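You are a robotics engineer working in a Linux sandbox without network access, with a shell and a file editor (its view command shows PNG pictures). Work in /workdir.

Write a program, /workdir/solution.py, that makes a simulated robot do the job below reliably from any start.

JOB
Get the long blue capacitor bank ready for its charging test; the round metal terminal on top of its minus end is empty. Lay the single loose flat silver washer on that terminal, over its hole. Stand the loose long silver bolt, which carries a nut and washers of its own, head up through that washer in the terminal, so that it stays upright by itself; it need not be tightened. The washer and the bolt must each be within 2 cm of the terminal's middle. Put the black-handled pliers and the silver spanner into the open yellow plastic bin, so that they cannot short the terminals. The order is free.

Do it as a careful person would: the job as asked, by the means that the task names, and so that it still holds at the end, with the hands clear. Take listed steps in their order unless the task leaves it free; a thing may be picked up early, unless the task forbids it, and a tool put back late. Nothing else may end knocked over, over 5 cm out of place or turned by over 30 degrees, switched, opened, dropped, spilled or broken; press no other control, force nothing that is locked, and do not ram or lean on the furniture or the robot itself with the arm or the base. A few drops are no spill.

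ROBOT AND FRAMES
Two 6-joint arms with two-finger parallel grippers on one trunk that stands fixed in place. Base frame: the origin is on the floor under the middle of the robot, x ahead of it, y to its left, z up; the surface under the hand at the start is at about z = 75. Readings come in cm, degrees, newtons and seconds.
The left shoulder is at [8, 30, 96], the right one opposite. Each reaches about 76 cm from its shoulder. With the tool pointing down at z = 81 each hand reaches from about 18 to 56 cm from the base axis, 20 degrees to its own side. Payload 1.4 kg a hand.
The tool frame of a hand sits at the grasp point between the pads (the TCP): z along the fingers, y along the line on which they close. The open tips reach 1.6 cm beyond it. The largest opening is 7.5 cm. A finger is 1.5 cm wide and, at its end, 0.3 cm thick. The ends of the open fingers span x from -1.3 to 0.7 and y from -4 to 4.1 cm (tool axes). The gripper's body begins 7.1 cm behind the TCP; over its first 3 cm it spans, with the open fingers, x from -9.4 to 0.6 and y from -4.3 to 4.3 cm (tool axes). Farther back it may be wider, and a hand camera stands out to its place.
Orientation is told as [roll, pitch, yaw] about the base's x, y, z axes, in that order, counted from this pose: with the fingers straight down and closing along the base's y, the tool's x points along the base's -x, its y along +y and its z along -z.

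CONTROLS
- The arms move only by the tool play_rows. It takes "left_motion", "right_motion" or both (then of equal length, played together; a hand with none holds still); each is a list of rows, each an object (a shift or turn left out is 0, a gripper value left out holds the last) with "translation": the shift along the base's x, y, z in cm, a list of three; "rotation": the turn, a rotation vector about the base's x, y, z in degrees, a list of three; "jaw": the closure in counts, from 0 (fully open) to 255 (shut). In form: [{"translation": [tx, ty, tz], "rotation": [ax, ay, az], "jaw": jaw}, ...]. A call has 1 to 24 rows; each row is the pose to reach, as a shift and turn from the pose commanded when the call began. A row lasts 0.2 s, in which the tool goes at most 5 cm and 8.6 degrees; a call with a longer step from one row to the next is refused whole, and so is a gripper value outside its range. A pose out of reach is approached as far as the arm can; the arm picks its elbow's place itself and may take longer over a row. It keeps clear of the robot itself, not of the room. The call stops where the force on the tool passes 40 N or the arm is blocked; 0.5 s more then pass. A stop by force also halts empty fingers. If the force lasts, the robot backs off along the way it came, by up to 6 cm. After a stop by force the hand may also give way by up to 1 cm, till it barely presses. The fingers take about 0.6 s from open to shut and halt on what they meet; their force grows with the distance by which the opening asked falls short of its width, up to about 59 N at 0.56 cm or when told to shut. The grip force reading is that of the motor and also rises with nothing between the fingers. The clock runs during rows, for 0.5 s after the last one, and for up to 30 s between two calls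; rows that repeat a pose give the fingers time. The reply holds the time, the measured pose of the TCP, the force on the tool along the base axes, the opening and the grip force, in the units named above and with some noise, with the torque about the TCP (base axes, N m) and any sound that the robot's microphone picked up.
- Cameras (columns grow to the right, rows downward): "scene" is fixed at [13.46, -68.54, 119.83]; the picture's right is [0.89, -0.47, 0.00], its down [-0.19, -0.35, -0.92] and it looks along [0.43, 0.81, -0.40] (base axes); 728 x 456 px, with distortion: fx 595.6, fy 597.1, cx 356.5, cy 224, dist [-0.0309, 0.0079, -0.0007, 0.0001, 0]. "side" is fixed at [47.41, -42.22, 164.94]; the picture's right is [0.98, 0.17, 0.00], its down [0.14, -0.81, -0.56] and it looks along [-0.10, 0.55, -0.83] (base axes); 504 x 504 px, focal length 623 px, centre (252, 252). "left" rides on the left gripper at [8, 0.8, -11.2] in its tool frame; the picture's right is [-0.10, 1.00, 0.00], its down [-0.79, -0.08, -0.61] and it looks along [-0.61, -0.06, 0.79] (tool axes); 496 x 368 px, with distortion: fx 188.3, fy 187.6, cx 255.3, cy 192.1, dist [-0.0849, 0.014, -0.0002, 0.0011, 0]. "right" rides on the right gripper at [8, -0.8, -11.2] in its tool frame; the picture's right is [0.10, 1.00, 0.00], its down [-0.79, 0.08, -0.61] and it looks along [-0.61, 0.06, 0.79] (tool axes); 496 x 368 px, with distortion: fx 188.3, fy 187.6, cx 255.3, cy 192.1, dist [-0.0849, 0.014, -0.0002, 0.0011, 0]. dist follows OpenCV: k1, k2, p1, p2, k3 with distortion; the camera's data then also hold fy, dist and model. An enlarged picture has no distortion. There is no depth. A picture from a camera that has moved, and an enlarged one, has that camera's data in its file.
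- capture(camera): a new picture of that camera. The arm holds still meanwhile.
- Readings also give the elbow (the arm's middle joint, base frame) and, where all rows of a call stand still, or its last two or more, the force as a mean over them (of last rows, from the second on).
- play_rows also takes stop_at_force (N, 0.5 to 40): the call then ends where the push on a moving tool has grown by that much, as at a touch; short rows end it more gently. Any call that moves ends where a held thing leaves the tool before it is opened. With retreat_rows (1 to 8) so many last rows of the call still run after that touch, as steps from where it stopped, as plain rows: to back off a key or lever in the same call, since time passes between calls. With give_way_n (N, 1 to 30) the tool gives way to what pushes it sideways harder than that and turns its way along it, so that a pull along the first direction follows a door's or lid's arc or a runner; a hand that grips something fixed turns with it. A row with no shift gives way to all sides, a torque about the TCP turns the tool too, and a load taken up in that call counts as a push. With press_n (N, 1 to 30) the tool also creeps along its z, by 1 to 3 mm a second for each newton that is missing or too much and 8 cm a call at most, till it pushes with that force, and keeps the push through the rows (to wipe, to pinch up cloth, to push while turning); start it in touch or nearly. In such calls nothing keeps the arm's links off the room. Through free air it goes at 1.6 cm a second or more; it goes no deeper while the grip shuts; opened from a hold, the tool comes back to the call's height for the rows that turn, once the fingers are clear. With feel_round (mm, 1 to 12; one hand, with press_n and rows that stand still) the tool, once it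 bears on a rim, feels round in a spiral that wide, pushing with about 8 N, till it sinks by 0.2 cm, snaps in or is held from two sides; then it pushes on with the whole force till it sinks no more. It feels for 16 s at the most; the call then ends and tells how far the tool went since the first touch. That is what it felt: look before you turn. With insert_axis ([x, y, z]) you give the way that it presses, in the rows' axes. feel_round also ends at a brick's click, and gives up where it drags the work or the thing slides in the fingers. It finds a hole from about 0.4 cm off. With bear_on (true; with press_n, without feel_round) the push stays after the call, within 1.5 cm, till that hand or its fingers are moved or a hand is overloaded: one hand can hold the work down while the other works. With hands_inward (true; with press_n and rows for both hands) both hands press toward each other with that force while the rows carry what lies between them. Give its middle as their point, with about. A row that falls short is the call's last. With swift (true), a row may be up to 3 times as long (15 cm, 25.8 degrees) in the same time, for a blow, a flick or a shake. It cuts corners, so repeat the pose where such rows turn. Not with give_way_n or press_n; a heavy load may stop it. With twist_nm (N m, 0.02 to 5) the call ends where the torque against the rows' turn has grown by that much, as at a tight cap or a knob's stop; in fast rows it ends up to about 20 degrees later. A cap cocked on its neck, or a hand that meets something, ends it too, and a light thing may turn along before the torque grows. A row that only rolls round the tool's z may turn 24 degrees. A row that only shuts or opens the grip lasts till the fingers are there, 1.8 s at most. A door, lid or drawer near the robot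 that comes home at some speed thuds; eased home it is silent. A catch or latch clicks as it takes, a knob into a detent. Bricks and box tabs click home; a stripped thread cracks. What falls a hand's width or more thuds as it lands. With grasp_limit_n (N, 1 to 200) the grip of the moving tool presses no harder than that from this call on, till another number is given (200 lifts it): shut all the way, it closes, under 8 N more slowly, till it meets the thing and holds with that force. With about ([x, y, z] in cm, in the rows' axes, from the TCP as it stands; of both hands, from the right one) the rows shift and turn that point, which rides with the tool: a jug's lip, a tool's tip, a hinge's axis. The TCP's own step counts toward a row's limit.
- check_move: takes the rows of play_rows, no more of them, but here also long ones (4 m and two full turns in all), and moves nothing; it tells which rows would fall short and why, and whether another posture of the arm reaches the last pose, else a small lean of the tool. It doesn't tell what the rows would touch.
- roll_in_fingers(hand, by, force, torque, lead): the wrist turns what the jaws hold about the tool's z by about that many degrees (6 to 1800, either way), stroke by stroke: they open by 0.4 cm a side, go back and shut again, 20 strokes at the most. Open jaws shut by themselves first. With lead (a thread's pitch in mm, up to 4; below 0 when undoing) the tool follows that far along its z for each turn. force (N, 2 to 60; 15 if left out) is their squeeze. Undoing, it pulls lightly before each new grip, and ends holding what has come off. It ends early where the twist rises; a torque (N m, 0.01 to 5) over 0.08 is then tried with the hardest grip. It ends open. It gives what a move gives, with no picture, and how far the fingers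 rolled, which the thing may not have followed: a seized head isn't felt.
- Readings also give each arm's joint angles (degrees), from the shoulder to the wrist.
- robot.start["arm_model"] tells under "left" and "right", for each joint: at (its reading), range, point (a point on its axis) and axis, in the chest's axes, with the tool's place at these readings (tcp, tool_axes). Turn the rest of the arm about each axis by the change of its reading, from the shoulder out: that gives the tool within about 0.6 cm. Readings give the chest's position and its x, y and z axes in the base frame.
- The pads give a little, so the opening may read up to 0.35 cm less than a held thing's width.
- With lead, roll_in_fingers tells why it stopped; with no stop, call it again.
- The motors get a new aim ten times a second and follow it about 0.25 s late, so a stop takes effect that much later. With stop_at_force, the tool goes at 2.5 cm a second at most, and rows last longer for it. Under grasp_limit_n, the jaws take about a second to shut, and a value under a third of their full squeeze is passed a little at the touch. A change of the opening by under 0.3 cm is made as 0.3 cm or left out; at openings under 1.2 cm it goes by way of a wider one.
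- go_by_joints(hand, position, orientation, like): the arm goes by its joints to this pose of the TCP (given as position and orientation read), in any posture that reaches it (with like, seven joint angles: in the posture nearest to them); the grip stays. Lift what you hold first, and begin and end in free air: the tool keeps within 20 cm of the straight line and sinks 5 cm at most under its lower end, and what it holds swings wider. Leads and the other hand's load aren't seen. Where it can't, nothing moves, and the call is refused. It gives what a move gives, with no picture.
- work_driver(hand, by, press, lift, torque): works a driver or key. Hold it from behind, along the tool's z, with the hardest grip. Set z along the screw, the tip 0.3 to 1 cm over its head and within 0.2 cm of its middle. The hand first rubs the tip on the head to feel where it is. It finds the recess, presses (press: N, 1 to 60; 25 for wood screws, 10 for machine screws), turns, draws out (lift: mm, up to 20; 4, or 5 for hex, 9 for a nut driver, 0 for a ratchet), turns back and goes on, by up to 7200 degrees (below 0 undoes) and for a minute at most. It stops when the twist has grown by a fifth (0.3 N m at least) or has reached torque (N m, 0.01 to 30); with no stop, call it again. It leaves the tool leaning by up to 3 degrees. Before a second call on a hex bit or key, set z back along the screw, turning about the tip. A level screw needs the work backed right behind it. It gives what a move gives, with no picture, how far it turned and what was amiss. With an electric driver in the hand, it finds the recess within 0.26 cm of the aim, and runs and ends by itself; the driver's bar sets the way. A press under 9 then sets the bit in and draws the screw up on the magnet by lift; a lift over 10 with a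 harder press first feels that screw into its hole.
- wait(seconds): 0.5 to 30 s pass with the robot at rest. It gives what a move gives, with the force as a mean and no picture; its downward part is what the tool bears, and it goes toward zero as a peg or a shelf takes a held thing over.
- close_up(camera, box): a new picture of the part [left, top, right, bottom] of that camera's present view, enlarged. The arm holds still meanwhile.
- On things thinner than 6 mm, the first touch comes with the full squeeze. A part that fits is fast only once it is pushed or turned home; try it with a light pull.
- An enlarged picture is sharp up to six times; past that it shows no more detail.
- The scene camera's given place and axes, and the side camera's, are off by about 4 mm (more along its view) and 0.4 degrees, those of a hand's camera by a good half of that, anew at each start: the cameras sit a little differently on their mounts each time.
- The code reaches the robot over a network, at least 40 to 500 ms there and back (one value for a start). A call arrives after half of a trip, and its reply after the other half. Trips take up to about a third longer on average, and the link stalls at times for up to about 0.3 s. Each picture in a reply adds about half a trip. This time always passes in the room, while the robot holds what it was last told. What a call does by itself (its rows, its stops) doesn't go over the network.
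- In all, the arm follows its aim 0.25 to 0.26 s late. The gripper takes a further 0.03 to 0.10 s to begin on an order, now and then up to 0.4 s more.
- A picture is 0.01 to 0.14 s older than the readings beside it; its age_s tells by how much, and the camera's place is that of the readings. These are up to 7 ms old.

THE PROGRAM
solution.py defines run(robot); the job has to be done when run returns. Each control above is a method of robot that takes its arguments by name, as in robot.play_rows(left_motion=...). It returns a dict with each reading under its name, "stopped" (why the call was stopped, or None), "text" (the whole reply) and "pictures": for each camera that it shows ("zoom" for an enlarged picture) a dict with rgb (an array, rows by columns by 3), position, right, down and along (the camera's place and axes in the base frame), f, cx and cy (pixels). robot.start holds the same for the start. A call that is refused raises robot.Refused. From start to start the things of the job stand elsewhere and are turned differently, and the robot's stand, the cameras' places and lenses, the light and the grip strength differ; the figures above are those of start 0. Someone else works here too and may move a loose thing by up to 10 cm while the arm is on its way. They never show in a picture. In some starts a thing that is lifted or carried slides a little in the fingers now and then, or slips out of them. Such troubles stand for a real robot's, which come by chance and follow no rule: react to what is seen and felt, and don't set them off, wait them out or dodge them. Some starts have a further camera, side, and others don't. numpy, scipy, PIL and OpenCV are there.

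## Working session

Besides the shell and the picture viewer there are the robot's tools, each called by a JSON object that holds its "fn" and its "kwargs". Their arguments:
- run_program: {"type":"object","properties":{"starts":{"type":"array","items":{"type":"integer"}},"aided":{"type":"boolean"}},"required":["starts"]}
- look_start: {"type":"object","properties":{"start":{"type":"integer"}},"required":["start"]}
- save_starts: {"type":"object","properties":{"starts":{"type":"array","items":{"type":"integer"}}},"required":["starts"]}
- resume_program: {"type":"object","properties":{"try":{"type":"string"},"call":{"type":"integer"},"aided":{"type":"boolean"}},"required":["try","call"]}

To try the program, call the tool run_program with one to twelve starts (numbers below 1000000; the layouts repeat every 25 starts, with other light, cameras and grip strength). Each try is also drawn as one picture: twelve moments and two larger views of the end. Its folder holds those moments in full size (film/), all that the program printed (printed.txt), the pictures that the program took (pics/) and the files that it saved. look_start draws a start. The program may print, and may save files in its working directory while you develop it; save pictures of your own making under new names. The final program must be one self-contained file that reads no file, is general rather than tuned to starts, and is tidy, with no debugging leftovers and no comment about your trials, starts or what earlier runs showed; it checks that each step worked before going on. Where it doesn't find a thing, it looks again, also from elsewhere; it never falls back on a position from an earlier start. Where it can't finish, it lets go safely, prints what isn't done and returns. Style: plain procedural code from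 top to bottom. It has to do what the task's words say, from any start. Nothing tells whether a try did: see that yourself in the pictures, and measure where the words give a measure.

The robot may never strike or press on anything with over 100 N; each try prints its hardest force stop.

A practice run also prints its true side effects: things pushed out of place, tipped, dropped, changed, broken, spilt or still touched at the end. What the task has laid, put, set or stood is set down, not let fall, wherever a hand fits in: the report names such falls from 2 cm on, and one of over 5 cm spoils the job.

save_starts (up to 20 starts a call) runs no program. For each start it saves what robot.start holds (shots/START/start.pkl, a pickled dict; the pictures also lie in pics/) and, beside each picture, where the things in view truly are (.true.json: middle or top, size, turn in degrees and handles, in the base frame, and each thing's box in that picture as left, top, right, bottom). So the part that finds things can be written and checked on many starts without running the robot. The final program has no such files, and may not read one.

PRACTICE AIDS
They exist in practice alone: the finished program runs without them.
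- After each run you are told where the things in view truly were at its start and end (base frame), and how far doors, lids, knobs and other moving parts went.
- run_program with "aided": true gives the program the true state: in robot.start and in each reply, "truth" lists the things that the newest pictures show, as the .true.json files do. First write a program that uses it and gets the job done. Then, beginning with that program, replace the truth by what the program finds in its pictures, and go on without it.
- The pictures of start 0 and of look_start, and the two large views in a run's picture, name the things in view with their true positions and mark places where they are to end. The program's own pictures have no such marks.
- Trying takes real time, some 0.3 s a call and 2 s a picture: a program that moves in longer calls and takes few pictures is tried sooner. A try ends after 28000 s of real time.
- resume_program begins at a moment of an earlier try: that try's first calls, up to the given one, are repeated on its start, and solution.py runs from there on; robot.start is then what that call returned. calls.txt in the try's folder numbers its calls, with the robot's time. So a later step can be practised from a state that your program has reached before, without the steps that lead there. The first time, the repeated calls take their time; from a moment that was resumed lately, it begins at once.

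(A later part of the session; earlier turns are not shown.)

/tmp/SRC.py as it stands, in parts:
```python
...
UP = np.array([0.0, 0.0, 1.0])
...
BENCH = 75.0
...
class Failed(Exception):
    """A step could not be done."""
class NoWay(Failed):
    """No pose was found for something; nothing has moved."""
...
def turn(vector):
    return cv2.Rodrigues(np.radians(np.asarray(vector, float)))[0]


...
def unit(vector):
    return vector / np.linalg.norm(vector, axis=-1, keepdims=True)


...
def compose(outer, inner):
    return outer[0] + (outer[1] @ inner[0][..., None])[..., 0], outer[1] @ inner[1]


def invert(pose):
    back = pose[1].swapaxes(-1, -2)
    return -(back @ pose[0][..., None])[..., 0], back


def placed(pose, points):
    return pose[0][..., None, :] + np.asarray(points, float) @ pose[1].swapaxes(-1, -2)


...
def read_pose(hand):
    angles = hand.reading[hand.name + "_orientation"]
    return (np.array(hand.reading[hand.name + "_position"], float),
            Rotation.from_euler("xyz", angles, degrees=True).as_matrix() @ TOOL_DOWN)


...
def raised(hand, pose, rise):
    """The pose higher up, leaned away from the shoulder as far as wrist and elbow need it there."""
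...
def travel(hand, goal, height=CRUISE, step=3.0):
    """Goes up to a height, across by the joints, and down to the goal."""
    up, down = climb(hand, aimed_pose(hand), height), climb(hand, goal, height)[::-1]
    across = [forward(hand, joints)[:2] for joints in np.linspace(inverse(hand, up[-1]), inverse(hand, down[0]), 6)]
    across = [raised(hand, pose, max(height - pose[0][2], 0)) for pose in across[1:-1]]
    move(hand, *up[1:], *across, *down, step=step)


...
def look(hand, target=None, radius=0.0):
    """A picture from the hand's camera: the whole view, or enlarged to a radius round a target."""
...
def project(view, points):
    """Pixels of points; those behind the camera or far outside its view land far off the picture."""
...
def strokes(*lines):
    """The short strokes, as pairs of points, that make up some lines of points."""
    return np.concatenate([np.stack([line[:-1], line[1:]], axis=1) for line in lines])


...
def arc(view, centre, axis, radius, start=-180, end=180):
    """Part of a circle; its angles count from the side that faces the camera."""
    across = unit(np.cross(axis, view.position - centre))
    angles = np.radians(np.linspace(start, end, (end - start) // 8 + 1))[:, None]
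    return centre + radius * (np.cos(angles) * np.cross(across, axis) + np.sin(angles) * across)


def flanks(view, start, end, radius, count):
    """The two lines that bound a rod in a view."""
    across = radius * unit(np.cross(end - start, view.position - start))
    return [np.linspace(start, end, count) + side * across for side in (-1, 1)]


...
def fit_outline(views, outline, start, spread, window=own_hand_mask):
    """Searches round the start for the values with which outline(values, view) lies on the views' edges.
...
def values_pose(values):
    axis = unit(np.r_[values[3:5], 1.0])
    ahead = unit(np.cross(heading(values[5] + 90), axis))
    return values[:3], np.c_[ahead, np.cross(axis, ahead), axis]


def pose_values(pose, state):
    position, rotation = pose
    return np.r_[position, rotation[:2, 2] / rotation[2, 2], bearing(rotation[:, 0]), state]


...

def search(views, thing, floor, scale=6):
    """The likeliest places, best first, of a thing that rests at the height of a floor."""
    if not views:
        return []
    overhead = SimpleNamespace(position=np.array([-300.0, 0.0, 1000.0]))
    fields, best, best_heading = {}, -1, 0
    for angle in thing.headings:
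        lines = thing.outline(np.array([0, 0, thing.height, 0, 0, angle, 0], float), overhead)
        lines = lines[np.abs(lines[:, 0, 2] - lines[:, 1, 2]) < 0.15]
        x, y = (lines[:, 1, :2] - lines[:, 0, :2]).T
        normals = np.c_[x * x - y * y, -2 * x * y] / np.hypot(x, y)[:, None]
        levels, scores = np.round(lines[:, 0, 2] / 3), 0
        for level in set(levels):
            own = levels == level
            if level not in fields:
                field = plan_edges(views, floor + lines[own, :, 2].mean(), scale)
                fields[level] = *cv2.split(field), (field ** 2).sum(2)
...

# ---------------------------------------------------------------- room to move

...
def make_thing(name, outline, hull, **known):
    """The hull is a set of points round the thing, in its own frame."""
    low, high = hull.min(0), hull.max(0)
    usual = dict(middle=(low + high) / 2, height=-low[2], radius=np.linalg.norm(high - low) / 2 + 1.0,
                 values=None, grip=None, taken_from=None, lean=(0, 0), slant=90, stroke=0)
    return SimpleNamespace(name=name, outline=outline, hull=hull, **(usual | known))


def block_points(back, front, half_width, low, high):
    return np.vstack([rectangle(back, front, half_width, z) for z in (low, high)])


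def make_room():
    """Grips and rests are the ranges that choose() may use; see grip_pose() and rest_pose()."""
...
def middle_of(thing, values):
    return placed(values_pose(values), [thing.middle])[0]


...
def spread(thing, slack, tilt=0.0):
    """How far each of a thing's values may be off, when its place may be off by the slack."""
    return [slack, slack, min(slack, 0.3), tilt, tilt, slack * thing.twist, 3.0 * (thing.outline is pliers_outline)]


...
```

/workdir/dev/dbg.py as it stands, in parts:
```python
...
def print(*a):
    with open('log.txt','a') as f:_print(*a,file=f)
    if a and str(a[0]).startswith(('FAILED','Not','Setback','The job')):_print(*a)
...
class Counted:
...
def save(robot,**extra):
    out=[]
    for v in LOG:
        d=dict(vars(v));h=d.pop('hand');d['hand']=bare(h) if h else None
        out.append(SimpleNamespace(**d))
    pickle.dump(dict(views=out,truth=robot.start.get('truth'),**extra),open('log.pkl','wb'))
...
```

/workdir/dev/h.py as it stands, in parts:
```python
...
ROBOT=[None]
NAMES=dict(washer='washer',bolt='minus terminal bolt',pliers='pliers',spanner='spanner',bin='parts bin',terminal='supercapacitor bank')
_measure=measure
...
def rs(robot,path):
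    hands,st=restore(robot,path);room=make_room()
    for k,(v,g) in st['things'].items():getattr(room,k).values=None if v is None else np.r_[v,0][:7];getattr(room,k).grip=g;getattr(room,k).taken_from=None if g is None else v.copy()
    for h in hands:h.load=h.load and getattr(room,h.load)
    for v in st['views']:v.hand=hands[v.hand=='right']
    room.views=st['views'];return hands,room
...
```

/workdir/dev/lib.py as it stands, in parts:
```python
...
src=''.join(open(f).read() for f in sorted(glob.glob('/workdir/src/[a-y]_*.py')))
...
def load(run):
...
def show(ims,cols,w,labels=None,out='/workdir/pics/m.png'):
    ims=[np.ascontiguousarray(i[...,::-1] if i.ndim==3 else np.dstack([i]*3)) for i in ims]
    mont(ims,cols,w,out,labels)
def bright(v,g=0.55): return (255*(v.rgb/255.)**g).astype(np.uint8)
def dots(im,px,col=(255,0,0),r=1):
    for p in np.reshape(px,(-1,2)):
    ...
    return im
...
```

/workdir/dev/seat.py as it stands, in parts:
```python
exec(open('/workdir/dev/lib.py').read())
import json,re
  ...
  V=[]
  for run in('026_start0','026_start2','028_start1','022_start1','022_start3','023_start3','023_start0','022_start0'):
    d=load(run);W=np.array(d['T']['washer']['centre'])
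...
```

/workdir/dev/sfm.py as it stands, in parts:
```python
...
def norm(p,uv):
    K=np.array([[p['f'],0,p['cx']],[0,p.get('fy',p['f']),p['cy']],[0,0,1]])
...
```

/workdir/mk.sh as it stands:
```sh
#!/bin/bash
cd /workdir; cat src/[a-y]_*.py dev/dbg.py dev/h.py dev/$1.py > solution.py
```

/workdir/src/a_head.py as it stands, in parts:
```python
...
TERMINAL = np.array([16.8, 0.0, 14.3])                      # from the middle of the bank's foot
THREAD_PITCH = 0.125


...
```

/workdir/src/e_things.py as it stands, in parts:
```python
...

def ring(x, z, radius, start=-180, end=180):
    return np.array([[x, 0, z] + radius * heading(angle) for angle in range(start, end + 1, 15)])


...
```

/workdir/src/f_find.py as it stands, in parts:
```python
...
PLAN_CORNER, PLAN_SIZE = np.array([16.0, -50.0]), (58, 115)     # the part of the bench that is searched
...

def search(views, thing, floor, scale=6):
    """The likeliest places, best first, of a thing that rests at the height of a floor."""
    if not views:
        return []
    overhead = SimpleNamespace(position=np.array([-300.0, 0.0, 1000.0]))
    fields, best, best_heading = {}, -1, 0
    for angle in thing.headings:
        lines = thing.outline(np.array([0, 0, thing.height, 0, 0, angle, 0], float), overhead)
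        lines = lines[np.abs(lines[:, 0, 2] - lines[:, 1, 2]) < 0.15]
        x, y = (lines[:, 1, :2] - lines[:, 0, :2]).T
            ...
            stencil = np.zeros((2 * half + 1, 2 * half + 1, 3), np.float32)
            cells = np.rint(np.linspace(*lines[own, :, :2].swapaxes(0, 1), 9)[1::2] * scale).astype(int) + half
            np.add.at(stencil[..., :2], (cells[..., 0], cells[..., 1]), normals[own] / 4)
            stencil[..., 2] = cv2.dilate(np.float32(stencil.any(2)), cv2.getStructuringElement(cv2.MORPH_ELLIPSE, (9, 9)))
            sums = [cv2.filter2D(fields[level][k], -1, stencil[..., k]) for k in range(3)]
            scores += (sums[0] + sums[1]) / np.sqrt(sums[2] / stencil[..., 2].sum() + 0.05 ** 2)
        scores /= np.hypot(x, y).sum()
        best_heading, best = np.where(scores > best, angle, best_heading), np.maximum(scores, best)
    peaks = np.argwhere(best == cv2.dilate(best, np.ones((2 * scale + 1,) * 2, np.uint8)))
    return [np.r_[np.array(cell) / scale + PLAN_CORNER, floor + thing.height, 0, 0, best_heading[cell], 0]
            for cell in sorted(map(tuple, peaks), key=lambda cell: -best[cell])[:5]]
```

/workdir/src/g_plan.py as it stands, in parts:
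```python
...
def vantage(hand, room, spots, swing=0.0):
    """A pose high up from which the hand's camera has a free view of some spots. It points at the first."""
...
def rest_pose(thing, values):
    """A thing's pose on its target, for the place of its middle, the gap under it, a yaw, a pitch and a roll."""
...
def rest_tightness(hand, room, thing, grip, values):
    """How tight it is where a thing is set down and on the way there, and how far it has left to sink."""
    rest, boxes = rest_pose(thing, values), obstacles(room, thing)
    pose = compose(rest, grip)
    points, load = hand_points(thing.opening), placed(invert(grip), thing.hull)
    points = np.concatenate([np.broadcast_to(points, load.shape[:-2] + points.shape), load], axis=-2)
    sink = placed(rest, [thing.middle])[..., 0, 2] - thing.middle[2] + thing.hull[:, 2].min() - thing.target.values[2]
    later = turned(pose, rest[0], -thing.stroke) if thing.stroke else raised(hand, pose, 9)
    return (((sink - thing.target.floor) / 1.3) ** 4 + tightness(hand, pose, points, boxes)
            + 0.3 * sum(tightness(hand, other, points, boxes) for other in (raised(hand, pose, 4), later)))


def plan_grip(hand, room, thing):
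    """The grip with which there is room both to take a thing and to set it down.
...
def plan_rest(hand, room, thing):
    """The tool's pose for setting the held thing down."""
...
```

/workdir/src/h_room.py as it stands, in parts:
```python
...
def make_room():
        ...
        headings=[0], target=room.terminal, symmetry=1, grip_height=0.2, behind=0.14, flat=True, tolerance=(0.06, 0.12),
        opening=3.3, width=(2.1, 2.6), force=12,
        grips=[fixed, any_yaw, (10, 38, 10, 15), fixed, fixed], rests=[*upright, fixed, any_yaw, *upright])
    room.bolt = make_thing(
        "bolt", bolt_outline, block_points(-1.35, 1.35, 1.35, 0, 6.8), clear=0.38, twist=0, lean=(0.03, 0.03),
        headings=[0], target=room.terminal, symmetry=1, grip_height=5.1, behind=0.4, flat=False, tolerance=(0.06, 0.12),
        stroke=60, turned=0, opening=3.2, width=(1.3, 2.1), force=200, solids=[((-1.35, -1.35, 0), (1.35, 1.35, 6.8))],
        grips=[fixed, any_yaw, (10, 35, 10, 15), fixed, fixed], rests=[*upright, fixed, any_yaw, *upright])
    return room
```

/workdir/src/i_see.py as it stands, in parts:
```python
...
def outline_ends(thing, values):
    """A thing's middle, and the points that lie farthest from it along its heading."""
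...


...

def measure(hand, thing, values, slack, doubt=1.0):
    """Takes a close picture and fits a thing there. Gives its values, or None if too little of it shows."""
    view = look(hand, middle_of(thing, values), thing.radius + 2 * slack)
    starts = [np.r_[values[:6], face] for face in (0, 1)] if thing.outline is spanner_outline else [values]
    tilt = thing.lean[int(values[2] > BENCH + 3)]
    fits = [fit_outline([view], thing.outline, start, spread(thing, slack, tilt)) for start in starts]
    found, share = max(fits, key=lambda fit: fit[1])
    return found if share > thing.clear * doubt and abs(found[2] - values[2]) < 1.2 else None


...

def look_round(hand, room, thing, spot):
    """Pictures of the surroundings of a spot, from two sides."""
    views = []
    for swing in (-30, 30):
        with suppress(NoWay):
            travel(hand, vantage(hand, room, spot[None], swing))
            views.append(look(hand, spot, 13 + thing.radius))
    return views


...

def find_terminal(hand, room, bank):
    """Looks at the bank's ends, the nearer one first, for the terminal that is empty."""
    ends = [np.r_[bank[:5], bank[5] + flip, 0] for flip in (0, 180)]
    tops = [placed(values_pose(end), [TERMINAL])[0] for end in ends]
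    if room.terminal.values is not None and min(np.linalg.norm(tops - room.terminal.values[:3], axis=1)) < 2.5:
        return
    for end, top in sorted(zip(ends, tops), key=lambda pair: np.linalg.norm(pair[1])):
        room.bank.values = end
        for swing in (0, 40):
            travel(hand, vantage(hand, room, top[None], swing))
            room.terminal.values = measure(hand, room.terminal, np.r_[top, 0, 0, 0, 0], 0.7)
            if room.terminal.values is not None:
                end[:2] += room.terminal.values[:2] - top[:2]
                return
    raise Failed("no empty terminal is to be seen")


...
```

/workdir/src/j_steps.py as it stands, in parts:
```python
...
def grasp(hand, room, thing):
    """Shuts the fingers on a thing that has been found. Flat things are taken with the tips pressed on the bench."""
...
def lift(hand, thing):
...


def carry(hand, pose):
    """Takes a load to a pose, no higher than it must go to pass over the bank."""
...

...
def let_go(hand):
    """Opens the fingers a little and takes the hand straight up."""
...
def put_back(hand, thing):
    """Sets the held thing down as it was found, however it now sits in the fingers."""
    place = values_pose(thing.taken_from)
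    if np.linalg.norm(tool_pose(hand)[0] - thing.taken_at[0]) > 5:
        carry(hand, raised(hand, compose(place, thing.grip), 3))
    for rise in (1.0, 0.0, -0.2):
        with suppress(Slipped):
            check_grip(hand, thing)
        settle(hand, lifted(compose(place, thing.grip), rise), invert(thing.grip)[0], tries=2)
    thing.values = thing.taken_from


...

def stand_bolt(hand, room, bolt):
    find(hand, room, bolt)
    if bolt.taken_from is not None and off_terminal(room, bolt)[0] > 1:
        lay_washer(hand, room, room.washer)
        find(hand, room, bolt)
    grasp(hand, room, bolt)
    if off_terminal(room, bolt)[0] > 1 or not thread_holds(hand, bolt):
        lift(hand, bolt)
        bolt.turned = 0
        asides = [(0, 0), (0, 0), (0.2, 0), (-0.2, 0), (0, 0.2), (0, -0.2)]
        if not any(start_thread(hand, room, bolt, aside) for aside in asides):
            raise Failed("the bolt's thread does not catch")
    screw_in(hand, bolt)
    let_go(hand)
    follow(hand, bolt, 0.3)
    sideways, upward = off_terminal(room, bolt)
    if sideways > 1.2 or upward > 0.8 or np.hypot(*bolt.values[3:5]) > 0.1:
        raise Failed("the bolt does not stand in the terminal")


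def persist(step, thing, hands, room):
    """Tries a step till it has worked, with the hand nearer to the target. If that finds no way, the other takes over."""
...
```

View /workdir/pics/m.png

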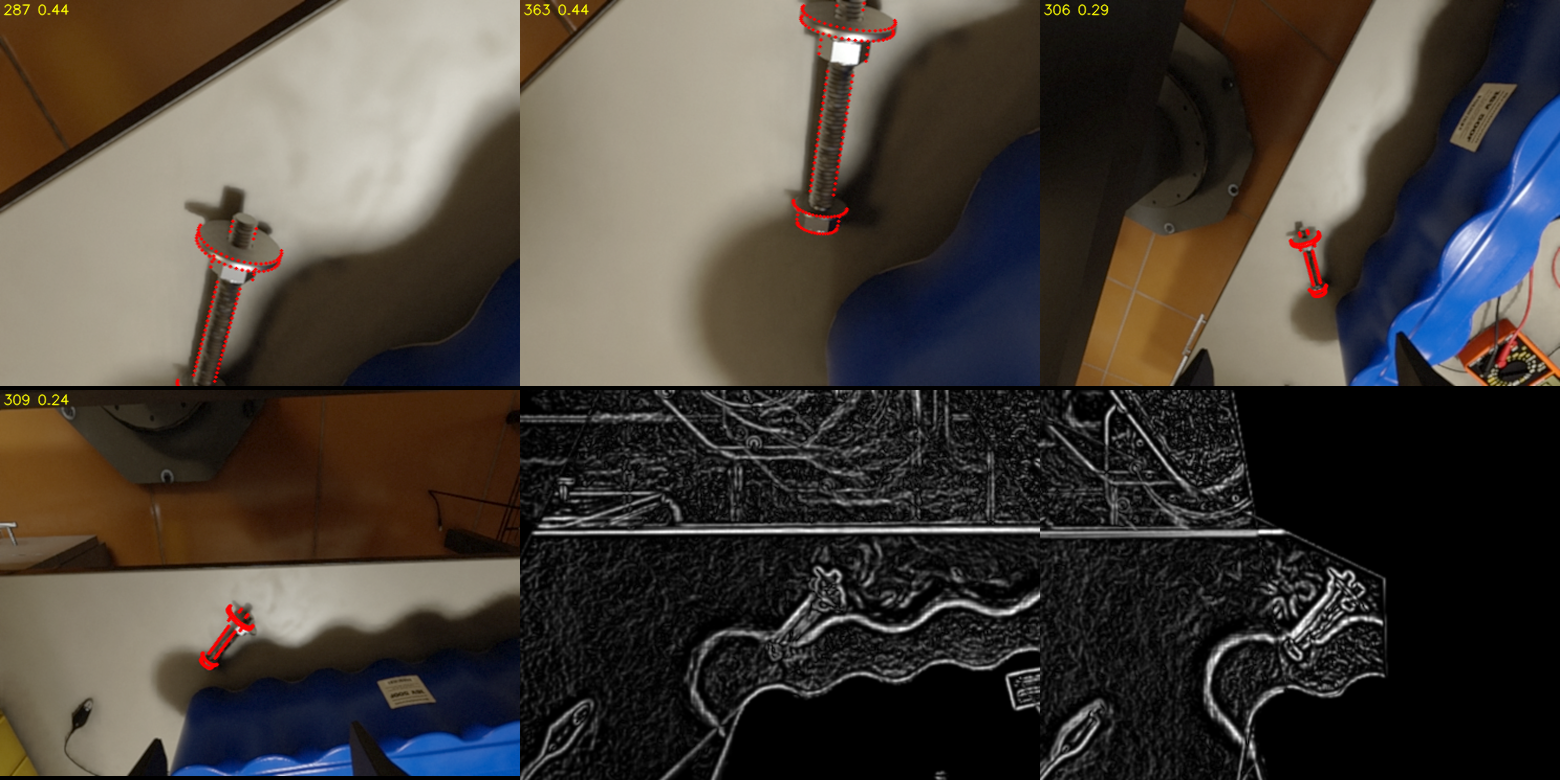

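```bash
cd /workdir && cat > /tmp/f4.py <<'E'
exec(open('/workdir/dev/lib.py').read())
import time
s=src[src.index('def search('):src.index('# ---------------------------------------------------------------- room to move')]
s=s.replace("lines = lines[np.abs(lines[:, 0, 2] - lines[:, 1, 2]) < 0.15]","lines = lines[np.abs(unit(lines[:, 0] - lines[:, 1])[:, 2]) < LIM]").replace('[:5]]',']')
exec(s)
LYING=(np.array([6.08,0,.55]),turn([0,-95.2,0]))
def fallen_outline(values,view):
    tip,rot=compose(values_pose(values),LYING);axis=rot[:,2]
    sides=[l for a,b,r,n in ((0.05,0.55,.38,4),(1.3,1.85,.7,4),(2.1,5.8,.38,22),(6.3,6.75,.68,4)) for l in flanks(view,tip+a*axis,tip+b*axis,r,n)]
    return strokes(*sides,arc(view, tip + 0.92 * axis, axis, 1.36, -104, 104), arc(view, tip + 0.66 * axis, axis, 1.36, -180, 180),
                   arc(view, tip + 6.1 * axis, axis, 0.88, -96, 96), arc(view, tip + 6.75 * axis, axis, 0.66, -88, 88))
d=load('037_start21');V={v.call:v for v in d['views']}
o=fallen_outline
th=make_thing('f',o,block_points(-.7,6.1,1.36,-.88,1.85),headings=range(0,360,6),twist=12)
LIM=.3
for a,b in ((306,309),(318,321),(342,345)):
    t=time.time();vs=[V[a],V[b]];g=[x for x in search(vs,th,BENCH) if np.linalg.norm((middle_of(th,x)-V[a].target)[:2])<13][:12]
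    print(a,V[a].target)
    for x in g:
        y,q=fit_outline(vs,o,x,spread(th,.4));print('  ',x[[0,1,5]],y[[0,1,2,5]],'%.2f'%q)
    print(time.time()-t)
d=load('026_start0');print([(v.call,v.tag,v.target) for v in d['views'] if v.call>268][:30])
E
python3 /tmp/f4.py; grep -A8 Setback runs/026_start0/log.txt | tail -20 | cut -c1-200
```

```text
306 [28.72 19.99 75.  ]
   [ 34.    14.67 138.  ] [ 34.01  14.72  75.48 138.87] 0.22
   [23.83 24.67 96.  ] [23.79 24.55 75.91 92.17] 0.06
   [ 31.    17.67 312.  ] [ 30.5   17.81  75.34 318.26] 0.21
   [23.5  19.17 90.  ] [23.34 18.87 76.09 87.94] 0.07
   [ 35.83  25.83 276.  ] [ 35.83  24.7   75.76 280.96] 0.05
   [ 36.67  20.5  102.  ] [ 36.8   20.46  75.68 103.65] 0.05
   [19.83 19.33 90.  ] [19.8  19.28 75.98 89.04] 0.05
   [26.17 28.67 90.  ] [26.33 28.78 75.22 91.78] 0.13
   [ 29.33  34.5  300.  ] [ 29.54  34.13  75.63 300.5 ] 0.09
   [ 20.67  18.   252.  ] [ 20.81  18.21  75.99 250.93] 0.06
   [ 33.    23.17 126.  ] [ 33.02  23.16  75.57 125.4 ] 0.10
   [ 23.33  29.33 276.  ] [ 23.46  29.89  75.75 271.41] 0.04
6.570164918899536
318 [34. 16. 75.]
   [ 31.    17.67 318.  ] [ 31.01  17.53  75.31 317.72] 0.20
   [ 34.    14.83 138.  ] [ 34.1   14.76  75.86 135.94] 0.21
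   [22.5  12.83 66.  ] [22.35 11.96 76.   69.45] 0.05
   [ 36.    14.83 306.  ] [ 36.39  14.85  75.78 294.48] 0.09
   [35.67  7.83 24.  ] [35.7   7.97 76.03 18.68] 0.09
   [36.33 21.5  96.  ] [36.21 21.84 76.08 95.34] 0.05
   [ 24.17  16.5  246.  ] [ 24.23  16.42  75.94 245.29] 0.06
   [ 37.33  16.67 114.  ] [ 37.73  16.43  75.78 119.26] 0.06
   [ 43.17  11.33 342.  ] [ 43.04  11.33  75.36 342.36] 0.07
   [ 32.17  23.83 114.  ] [ 32.23  23.81  75.49 114.86] 0.07
   [ 30.67  27.   300.  ] [ 30.76  26.74  75.47 301.8 ] 0.11
   [ 40.17  10.17 210.  ] [ 40.28   9.78  76.08 208.39] 0.08
6.415786981582642
342 [34.  0. 75.]
   [ 41.17  10.67 216.  ] [ 41.24  10.72  75.92 217.98] 0.08
   [ 23.17   1.67 228.  ] [ 23.23   1.7   75.7  226.61] 0.05
   [37.83  8.17 36.  ] [38.41  8.3  75.99 43.61] 0.13
   [ 44.17  -4.33 138.  ] [ 44.42  -4.95  75.31 130.8 ] 0.10
   [ 40.67  -1.17 318.  ] [ 41.02  -1.44  75.9  315.42] 0.14
   [ 42.33  -5.5  180.  ] [ 43.17  -4.66  75.91 180.88] 0.02
   [23.17 -3.5  90.  ] [23.44 -3.16 75.94 91.43] 0.08
   [ 38.33  -5.33 354.  ] [ 37.65  -4.76  75.58 357.73] 0.02
   [ 34.83   6.33 156.  ] [ 35.     6.42  76.03 159.57] 0.02
   [ 39.83  -5.67 168.  ] [ 39.7   -5.78  75.75 164.73] 0.02
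   [ 31.     8.17 330.  ] [ 31.03   8.19  75.9  329.95] 0.02
   [ 26.83  -7.33 108.  ] [ 26.93  -7.21  75.73 110.16] 0.08
6.57541561126709
[(270, 'bolt', array([33.77, 24.92, 78.64])), (279, 'bolt', array([33.68, 24.95, 78.4 ])), (282, 'bolt', array([33.67, 24.83, 78.4 ])), (285, 'bolt', array([ 71.5, -16.5,  78.4])), (288, '', array([33.68, 24.95, 75.  ])), (291, '', array([33.68, 24.95, 75.  ])), (294, 'bolt', array([38.67, 43.  , 78.4 ])), (298, 'bolt', array([38.17, 16.83, 78.4 ])), (301, '', array([34., 32., 75.])), (304, '', array([34., 32., 75.])), (307, 'bolt', array([39.5 , 43.33, 78.4 ])), (310, 'bolt', array([41.5 , 30.83, 78.4 ])), (313, '', array([34., 16., 75.])), (316, '', array([34., 16., 75.])), (319, 'bolt', array([43. , 19.5, 78.4])), (322, 'bolt', array([22.67, 25.33, 78.4 ])), (325, '', array([52., 32., 75.])), (328, '', array([52., 32., 75.])), (331, 'bolt', array([52.33, 47.5 , 78.4 ])), (334, 'bolt', array([51.67, 23.5 , 78.4 ])), (337, '', array([52., 16., 75.])), (340, '', array([52., 16., 75.])), (343, 'bolt', array([41.67, 30.5 , 78.4 ])), (346, 'bolt', array([40.67, -0.33, 78.4 ])), (349, '', array([34., 48., 75.])), (352, '', array([34., 48., 75.])), (355, 'bolt', array([38.67, 50.  , 78.4 ])), (358, 'bolt', array([41.5, 31.5, 78.4])), (362, '', array([34.,  0., 75.])), (365, '', array([34.,  0., 75.]))]
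matches [544, 762]
  1160 bolt MISS 0.15 [ 34.63  24.58  76.21   0.     0.   -36.15   0.  ] d [  0.95  -0.37   1.21 -28.22] w 7.48 tip [21.25 26.3  99.45] [38.7, 24.0, 76.1] -105.0 95
  1163 bolt MISS 0.07 [52.63 62.22 75.66  0.    0.    3.47  0.  ] d [0.46 1.05 0.66 3.47] w 7.48 tip [45.75 56.28 99.6 ] [38.7, 24.0, 76.1] -105.0 95
  1166 bolt MISS 0.14 [60.66 51.29 75.19  0.    0.   29.49  0.  ] d [-0.01  1.62  0.19 29.49] w 7.48 tip [52.4  46.51 98.89] [38.7, 24.0, 76.1] -105.0 95
  1175 bolt MISS 0.06 [41.47 31.48 75.06  0.    0.   11.28  0.  ] d [ 0.97 -0.35  0.06 11.28] w 7.48 tip [38.01 31.83 99.36] [38.7, 24.0, 76.1] -105.0 95
  1178 bolt MISS 0.06 [ 43.3   19.46  75.01   0.     0.   -14.84   0.  ] d [  1.13  -0.54   0.01 -14.84] w 7.48 tip [39.21 20.98 99.24] [38.7, 24.0, 76.1] -105.0 95
  1187 bolt MISS 0.06 [39.65 43.75 74.95  0.    0.    3.02  0.  ] d [ 0.15  0.41 -0.05  3.02] w 7.48 tip [35.84 42.03 99.32] [38.7, 24.0, 76.1] -105.0 95
  1190 bolt MISS 0.05 [39.18 48.95 75.04  0.    0.    8.41  0.  ] d [ 0.68 -0.55  0.04  8.41] w 7.48 tip [35.71 47.84 99.34] [38.7, 24.0, 76.1] -105.0 95
--
Setback with the bolt: the left camera does not find the bolt.
matches [537, 780]
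  1391 bolt MISS 0.07 [35.08 24.43 75.43  0.    0.   -3.71  0.  ] d [ 1.4  -0.52  0.43  4.22] w 7.5 tip [28.93 12.34 99.45] [38.7, 24.0, 76.1] -105.0 95
  1394 bolt MISS 0.09 [58.25 35.16 75.69  0.    0.   16.49  0.  ] d [ 0.25 -0.34  0.69 16.49] w 7.5 tip [43.43 18.11 99.57] [38.7, 24.0, 76.1] -105.0 95
  1404 bolt MISS 0.11 [59.32 20.78 75.04  0.    0.   24.53  0.  ] d [ 0.82 -0.39  0.04 24.53] w 7.5 tip [46.55  9.75 99.63] [38.7, 24.0, 76.1] -105.0 95
  1407 bolt MISS 0.05 [ 40.06  48.8   74.7    0.     0.   -46.08   0.  ] d [  0.9    0.14  -0.3  -46.08] w 7.44 tip [33.08 24.21 99.88] [38.7, 24.0, 76.1] -105.0 95
  1416 bolt MISS 0.10 [59.38 20.78 74.99  0.    0.   26.18  0.  ] d [ 0.21  0.11 -0.01 26.18] w 7.5 tip [46.83  9.37 99.47] [38.7, 24.0, 76.1] -105.0 95
  1419 bolt MISS 0.09 [32.21 19.67 74.9   0.    0.   25.36  0.  ] d [-0.29 -0.66 -0.1  25.36] w 7.5 tip [28.84 12.85 98.67] [38.7, 24.0, 76.1] -105.0 95
  1428 bolt MISS 0.11 [54.95 14.76 74.86  0.    0.    9.64  0.  ] d [-0.55 -0.57 -0.14  9.64] w 7.5 tip [45.75  6.03 99.6 ] [38.7, 24.0, 76.1] -105.0 95
--
Setback with the bolt: the right camera does not find the bolt.
```

```bash
cd /workdir && python3 - <<'E'
def sub(p,*pairs):
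    s=open(p).read()
    for a,b in pairs:
        assert s.count(a)==1,(p,a,s.count(a))
        s=s.replace(a,b)
    open(p,'w').write(s)
open('tools/sub.py','w').write('''def sub(p,*pairs):
    p='/workdir/'+p;s=open(p).read()
    for a,b in pairs:
        assert s.count(a)==1,(p,a,s.count(a))
        s=s.replace(a,b)
    open(p,'w').write(s)
''')
sub('src/a_head.py',('THREAD_PITCH = 0.125\n',''))
sub('src/e_things.py',('''def ring(x, z''','''# The bolt's own frame in that of the fallen bolt, which rests on its big washer and its flange.
LYING = np.array([3.44, 0.0, 0.31]), turn([0, -95.2, 0])


def fallen_bolt_outline(values, view):
    """The origin is midway between its big washer and its flange; it heads toward its tip."""
    tip, rotation = compose(values_pose(values), LYING)
    axis = rotation[:, 2]
    rods = [(0.05, 0.55, 0.38, 4), (1.3, 1.85, 0.7, 4), (2.1, 5.8, 0.38, 22), (6.3, 6.75, 0.68, 4)]
    discs = [(0.66, 1.36, 160), (0.92, 1.36, 104), (6.1, 0.88, 96), (6.75, 0.66, 88)]
    return strokes(*(line for start, end, *size in rods for line in flanks(view, tip + start * axis, tip + end * axis, *size)),
                   *(arc(view, tip + along * axis, axis, radius, -angle, angle) for along, radius, angle in discs))


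def ring(x, z'''))
sub('src/f_find.py',('''def search(views, thing, floor, scale=6):
    """The likeliest places, best first, of a thing that rests at the height of a floor."""''','''def search(views, thing, floor, near=None, scale=6):
    """The two likeliest places, the better first, of a thing that rests at the height of a floor, maybe near a spot."""'''),
('np.abs(lines[:, 0, 2] - lines[:, 1, 2]) < 0.15','np.abs(unit(lines[:, 0] - lines[:, 1])[:, 2]) < 0.35'),
('''    peaks = np.argwhere(''','''    if near is not None:
        away = np.moveaxis(np.indices(best.shape), 0, -1) / scale + PLAN_CORNER - near[:2]
        best = best * np.exp(-(away ** 2).sum(2) / 30 ** 2)
    peaks = np.argwhere('''),('[:5]]','[:2]]'))
E
cat > /tmp/f5.py <<'E'
exec(open('/workdir/dev/lib.py').read())
th=make_thing('f',fallen_bolt_outline,block_points(-3.4,3.4,1.36,-1.12,1.6),headings=range(0,360,6),twist=12)
ims=[];lab=[]
for r,pairs,cl in (('037_start21',((306,309),(318,321)),(287,363)),('026_start0',((288,291),(301,304),(313,316)),(279,282,319))):
    d=load(r);V={v.call:v for v in d['views']}
    for a,b in pairs:
        g=search([V[a],V[b]],th,BENCH,V[a].target);print(r,a,V[a].target,[x[[0,1,5]] for x in g])
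        if a==pairs[0][0]:G=g[0]
    for c in cl:
        v=V[c];F=[fit_outline([v],th.outline,G+[0,0,0,0,0,f,0],spread(th,.5)) for f in (0,180)];print(c,F)
        x,q=max(F,key=lambda f:f[1]);ims.append(dots(bright(v,.7),project(v,th.outline(x,v).mean(1))));lab.append('%d %.2f'%(c,q))
show(ims,3,520,lab)
room=make_room()
import numpy as np
for n in ('spanner','pliers','washer','bolt'):
    t=getattr(room,n);l=t.outline(np.array([0,0,t.height,0,0,0,0.]),SimpleNamespace(position=np.array([-300.,0,1000])))
    print(n,len(l),(abs(l[:,0,2]-l[:,1,2])<.15).sum(),(abs(unit(l[:,0]-l[:,1])[:,2])<.35).sum())
E
python3 /tmp/f5.py
```

```text
037_start21 306 [28.72 19.99 75.  ] [array([ 32.17,  16.33, 138.  ]), array([23.5 , 27.33, 96.  ])]
037_start21 318 [34. 16. 75.] [array([ 32.83,  15.83, 312.  ]), array([ 32.17,  18.  , 132.  ])]
287 [(array([ 32.12,  16.57,  76.29,   0.  ,   0.  , 136.31,   0.  ]), np.float64(0.44142918657815194)), (array([ 32.95,  15.76,  76.39,   0.  ,   0.  , 315.72,   0.  ]), np.float64(0.4591588906538836))]
363 [(array([ 32.39,  16.67,  75.66,   0.  ,   0.  , 136.76,   0.  ]), np.float64(0.4378764808055812)), (array([ 32.62,  16.45,  75.57,   0.  ,   0.  , 315.55,   0.  ]), np.float64(0.3482082838131646))]
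026_start0 288 [33.68 24.95 75.  ] [array([ 38.67,  23.5 , 162.  ]), array([30.17, 25.83, 90.  ])]
026_start0 301 [34. 32. 75.] [array([ 38.83,  23.67, 168.  ]), array([ 29.17,  33.5 , 270.  ])]
026_start0 313 [34. 16. 75.] [array([ 38.67,  23.67, 162.  ]), array([ 26.33,  16.67, 276.  ])]
279 [(array([ 37.7 ,  23.71,  76.19,   0.  ,   0.  , 165.15,   0.  ]), np.float64(0.3639298149315624)), (array([ 38.6 ,  23.45,  76.47,   0.  ,   0.  , 344.67,   0.  ]), np.float64(0.1914924833185702))]
282 [(array([ 37.6 ,  23.78,  76.34,   0.  ,   0.  , 165.38,   0.  ]), np.float64(0.35834633080803807)), (array([ 38.96,  23.44,  76.11,   0.  ,   0.  , 345.67,   0.  ]), np.float64(0.18500813994751916))]
319 [(array([ 38.65,  23.84,  75.26,   0.  ,   0.  , 164.7 ,   0.  ]), np.float64(0.33700903316140784)), (array([ 39.62,  23.52,  75.56,   0.  ,   0.  , 344.77,   0.  ]), np.float64(0.18050758725482136))]
spanner 139 139 139
pliers 196 196 196
washer 114 114 114
bolt 107 85 85
```

View /workdir/pics/m.png

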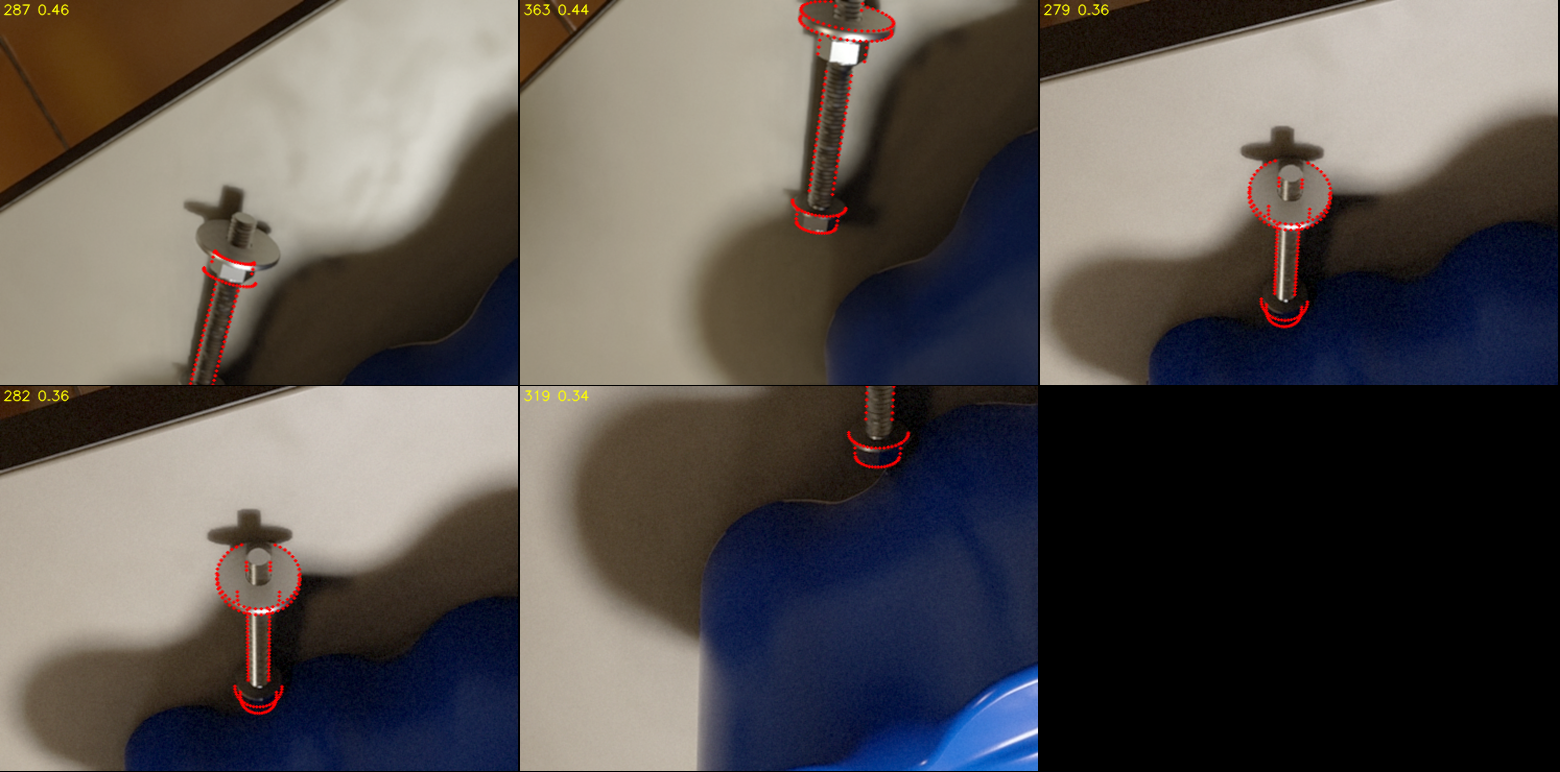

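```bash
cd /workdir && python3 - <<'E'
exec(open('tools/sub.py').read())
sub('src/g_plan.py',('''    sink = placed(rest, [thing.middle])[..., 0, 2] - thing.middle[2] + thing.hull[:, 2].min() - thing.target.values[2]
''','''    sink = (placed(rest, [thing.middle]) - placed(rest_pose(thing, np.array(thing.rests)[:, 2]), [thing.middle]))[..., 0, 2]
'''),('''(((sink - thing.target.floor) / 1.3) ** 4 +''','''((sink / 1.3) ** 4 +'''))
sub('src/h_room.py',('''    return room
''','''    room.clear_spot = SimpleNamespace(values=None, floor=0.0)
    nearby = (-3, 3, 0, 2)
    room.fallen_bolt = make_thing(
        "fallen bolt", fallen_bolt_outline, block_points(-3.4, 3.4, 1.36, -1.12, 1.6), clear=0.28, twist=12,
        headings=range(0, 360, 6), target=room.clear_spot, symmetry=180, grip_height=-0.3, behind=0.0, flat=True, tolerance=(0.15, 0.2),
        opening=3.4, width=(0.4, 2.1), force=200,
        to_stand=([(-2.65, -2.65, -2.65, 1), fixed, (38, 45, 45, 5), fixed, fixed],
                  [nearby, nearby, fixed, any_yaw, (-95.2, -95.2, -95.2, 1), fixed]),
        to_turn=([(-0.6, -0.6, -0.6, 1), any_yaw, (10, 45, 20, 20), (-8, 8, 0, 8), (-14, 14, 0, 14)],
                 [nearby, nearby, fixed, (-180, 180, 5, 40), *upright]))
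    return room
'''))
sub('src/i_see.py',('''def measure(hand''','''def lookalikes(thing, values):
    """The values, and others with which the thing has much the same outline."""
    if thing.outline is spanner_outline:
        return [np.r_[values[:6], face] for face in (0, 1)]
    if thing.outline is fallen_bolt_outline:
        return [np.r_[values[:5], values[5] + flip, 0] for flip in (0, 180)]
    return [values]


def measure(hand'''),('''    starts = [np.r_[values[:6], face] for face in (0, 1)] if thing.outline is spanner_outline else [values]
''',''),('for start in starts]','for start in lookalikes(thing, values)]'))
s=open('src/i_see.py').read()
a=s.index('def look_round');b=s.index('def find_terminal')
s=s[:a]+'''def look_round(hand, room, forms, spot):
    """Looks at the surroundings of a spot from two sides, and gives the likeliest places there of a thing's forms."""
    views = []
    for swing in (-30, 30):
        with suppress(NoWay):
            travel(hand, vantage(hand, room, spot[None] + forms[0].height * UP, swing))
            views.append(look(hand, spot, 13 + forms[0].radius))
    for places in zip(*(search(views, form, spot[2], spot) for form in forms)):
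        yield from zip(forms, places)


def guesses(hand, room, forms):
    """Where a thing may be, and in which form, the likeliest first. When they run out, the hand looks round for more."""
    thing, mouth = forms[0], room.terminal.values[:3]
    known = [(form, form.values) for form in forms if form.values is not None]
    yield from known
    if thing.taken_from is None:
        yield from ((thing, values) for values in search(room.views, thing, BENCH))
    elif thing.target is room.terminal:
        yield thing, np.r_[mouth + thing.height * UP, 0, 0, 0, 0]
    hint = (known[0][1] if known else mouth)[:2]
    yield from look_round(hand, room, forms, np.r_[hint, BENCH])
    if thing.target is room.terminal:
        yield from look_round(hand, room, [thing], mouth - 0.45 * UP)
    spots = [np.array([x, y, BENCH]) for x in (34, 52) for y in range(-32, 49, 16) if y * hand.side > -20]
    for spot in sorted(spots, key=lambda spot: np.linalg.norm(spot[:2] - hint)):
        yield from look_round(hand, room, forms, spot)


def find(hand, room, *forms):
    """Makes sure where a thing is, with a close picture from above. Gives the form in which it was found."""
    for form, guess in guesses(hand, room, forms):
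        with suppress(NoWay):
            travel(hand, vantage(hand, room, outline_ends(form, guess)))
            values = measure(hand, form, guess, 0.5, 1.1)
            if values is not None:
                for other in forms:
                    other.values = values if other is form else None
                return form
    raise NoWay(f"the {hand.name} camera does not find the {forms[0].name}")


'''+s[b:]
open('src/i_see.py','w').write(s)
sub('src/j_steps.py',('''def stand_bolt(hand, room, bolt):
    find(hand, room, bolt)
''','''def raise_bolt(hand, room):
    """Stands the fallen bolt on a clear spot. If it lies badly for that, it is only laid there, pointing ahead."""
    held = fallen = room.fallen_bolt
    cleared = [thing.taken_from for thing in (room.pliers, room.washer, room.bolt) if thing.taken_from is not None]
    room.clear_spot.values = np.r_[np.average(cleared, 0, [3, 1, 0.01][:len(cleared)])[:2], BENCH, 0, 0, 0, 0]
    try:
        fallen.grips, fallen.rests = fallen.to_stand
        grasp(hand, room, fallen)
    except NoWay:
        fallen.grips, fallen.rests = fallen.to_turn
        grasp(hand, room, fallen)
    lift(hand, fallen)
    pose = plan_rest(hand, room, fallen)
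    if fallen.rests is fallen.to_stand[1]:
        held = hand.load = room.bolt
        held.grip, held.values, fallen.values = compose(invert(LYING), fallen.grip), np.zeros(7), None
    held.taken_from = pose_values(compose(pose, invert(held.grip)), 0)
    held.taken_from[2] = BENCH + held.height
    carry(hand, raised(hand, pose, 3))
    held.taken_at = pose
    put_back(hand, held)
    let_go(hand)


def stand_bolt(hand, room, bolt):
    for _ in range(5):
        if find(hand, room, bolt, room.fallen_bolt) is bolt:
            break
        raise_bolt(hand, room)
    else:
        raise Failed("the bolt does not stay upright on the bench")
'''),('(1.0, 0.0, -0.2)','(1.0, 0.0, -0.35)'))
sub('dev/h.py',("bin='parts bin',","bin='parts bin',**{'fallen bolt':'minus terminal bolt'},"))
E
cat > dev/k3.py <<'E'
RES=eval(open('/workdir/dev/res.txt').read())
def go(robot):
    hands,room=rs(robot,RES['ck'])
    room.pliers.taken_from=np.r_[RES['pliers'],75.6,0,0,81,0];room.washer.taken_from=np.r_[RES['washer'],75.25,0,0,0,0]
    room.bolt.taken_from=room.bolt.values.copy()
    for h in hands:h.aim=read_pose(h);h.load=None
    let_go(hands[0])
    print('The job',persist(stand_bolt,room.bolt,hands,room))
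def run(robot):
    robot=Counted(robot);ROBOT[0]=robot
    try:go(robot)
    finally:save(robot)
E
echo "dict(ck='/workdir/runs/037_start21/washer.pkl',pliers=(34.3,8.2),washer=(48,5))" > dev/res.txt; ./mk.sh k3; sed -n '270,282p' runs/037_start21/calls.txt
cat > /tmp/f6.py <<'E'
exec(open('/workdir/dev/lib.py').read())
hands,st,_=pickle.load(open('runs/037_start21/washer.pkl','rb'))
room=make_room()
for k,(v,g) in st['things'].items():getattr(room,k).values=v
room.bolt.values=None;f=room.fallen_bolt;room.clear_spot.values=np.array([37.7,7.4,75,0,0,0,0])
_c=choose
def choose(c,r):
    o=_c(c,r);L[0]=o;return o
L=[0]
for xy,hd in [((32.3,16.7),136),((33.6,19),165)]+[((37.7,7.4),h) for h in range(-180,180,30)]:
    f.values=np.r_[xy,76.12,0,0,hd,0]
    for name in('to_stand','to_turn'):
        f.grips,f.rests=getattr(f,name)
        try:plan_grip(hands[0],room,f);ok=True
        except NoWay:ok=False
        if ok or name=='to_turn':print(xy,hd,name,ok,L[0][0].round(),'%.1f'%L[0][1]);break
E
python3 /tmp/f6.py
```

```text
270 409.1 s play_rows
271 410.3 s wait
272 411.4 s wait
273 411.6 s close_up
274 413.4 s play_rows
275 415.1 s play_rows
276 417.3 s play_rows
277 418.6 s play_rows
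278 422.7 s play_rows
279 424.6 s play_rows
280 426.0 s play_rows
281 427.9 s play_rows
282 428.7 s play_rows
(32.3, 16.7) 136 to_turn True [  -1. -200.   45.    8.   -1.   -3.   -1.    0.  108.    0.    0.] 2.3
(33.6, 19) 165 to_turn False [ -1. 204.  10.  -6.  -1.   0.  -1.   0.  31.   0.   0.] 13.0
(37.7, 7.4) -180 to_turn True [ -1. 210.  17.   8.   3.   0.  -3.   0.  29.   0.   0.] 7.0
(37.7, 7.4) -150 to_turn True [ -1. -23.  10.  -2.  10.  -0.  -2.   0.  -1.   0.   0.] 4.5
(37.7, 7.4) -120 to_turn False [-1.  3. 17.  3.  0. -0. -2.  0. -0.  0.  0.] 12.9
(37.7, 7.4) -90 to_turn True [-1. 29. 10.  8. 10.  0. -1.  0.  2.  0.  0.] 1.8
(37.7, 7.4) -60 to_turn True [ -1. -20.  10.   7. -14.   0.  -1.   0.   1.   0.   0.] 3.1
(37.7, 7.4) -30 to_turn True [-1. -6. 27.  8.  6.  0. -1.  0. -7.  0.  0.] 5.7
(37.7, 7.4) 0 to_stand True [  -3.    0.   45.    0.    0.   -0.   -0.    0. -125.  -95.    0.] 2.7
(37.7, 7.4) 30 to_stand True [  -3.    0.   45.    0.    0.   -0.   -0.    0. -125.  -95.    0.] 1.8
(37.7, 7.4) 60 to_stand True [  -3.    0.   38.    0.    0.   -0.   -1.    0. -129.  -95.    0.] 3.6
(37.7, 7.4) 90 to_turn True [-1. 93. 10.  5. 14. -0. -3.  0. 26.  0.  0.] 3.1
(37.7, 7.4) 120 to_turn True [ -1. 171.  10.  -2.  -5.   0.  -2.   0.  29.   0.   0.] 2.5
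(37.7, 7.4) 150 to_turn True [ -1. 200.  10.   8.  -2.   2.  -3.   0.  31.   0.   0.] 4.5
```

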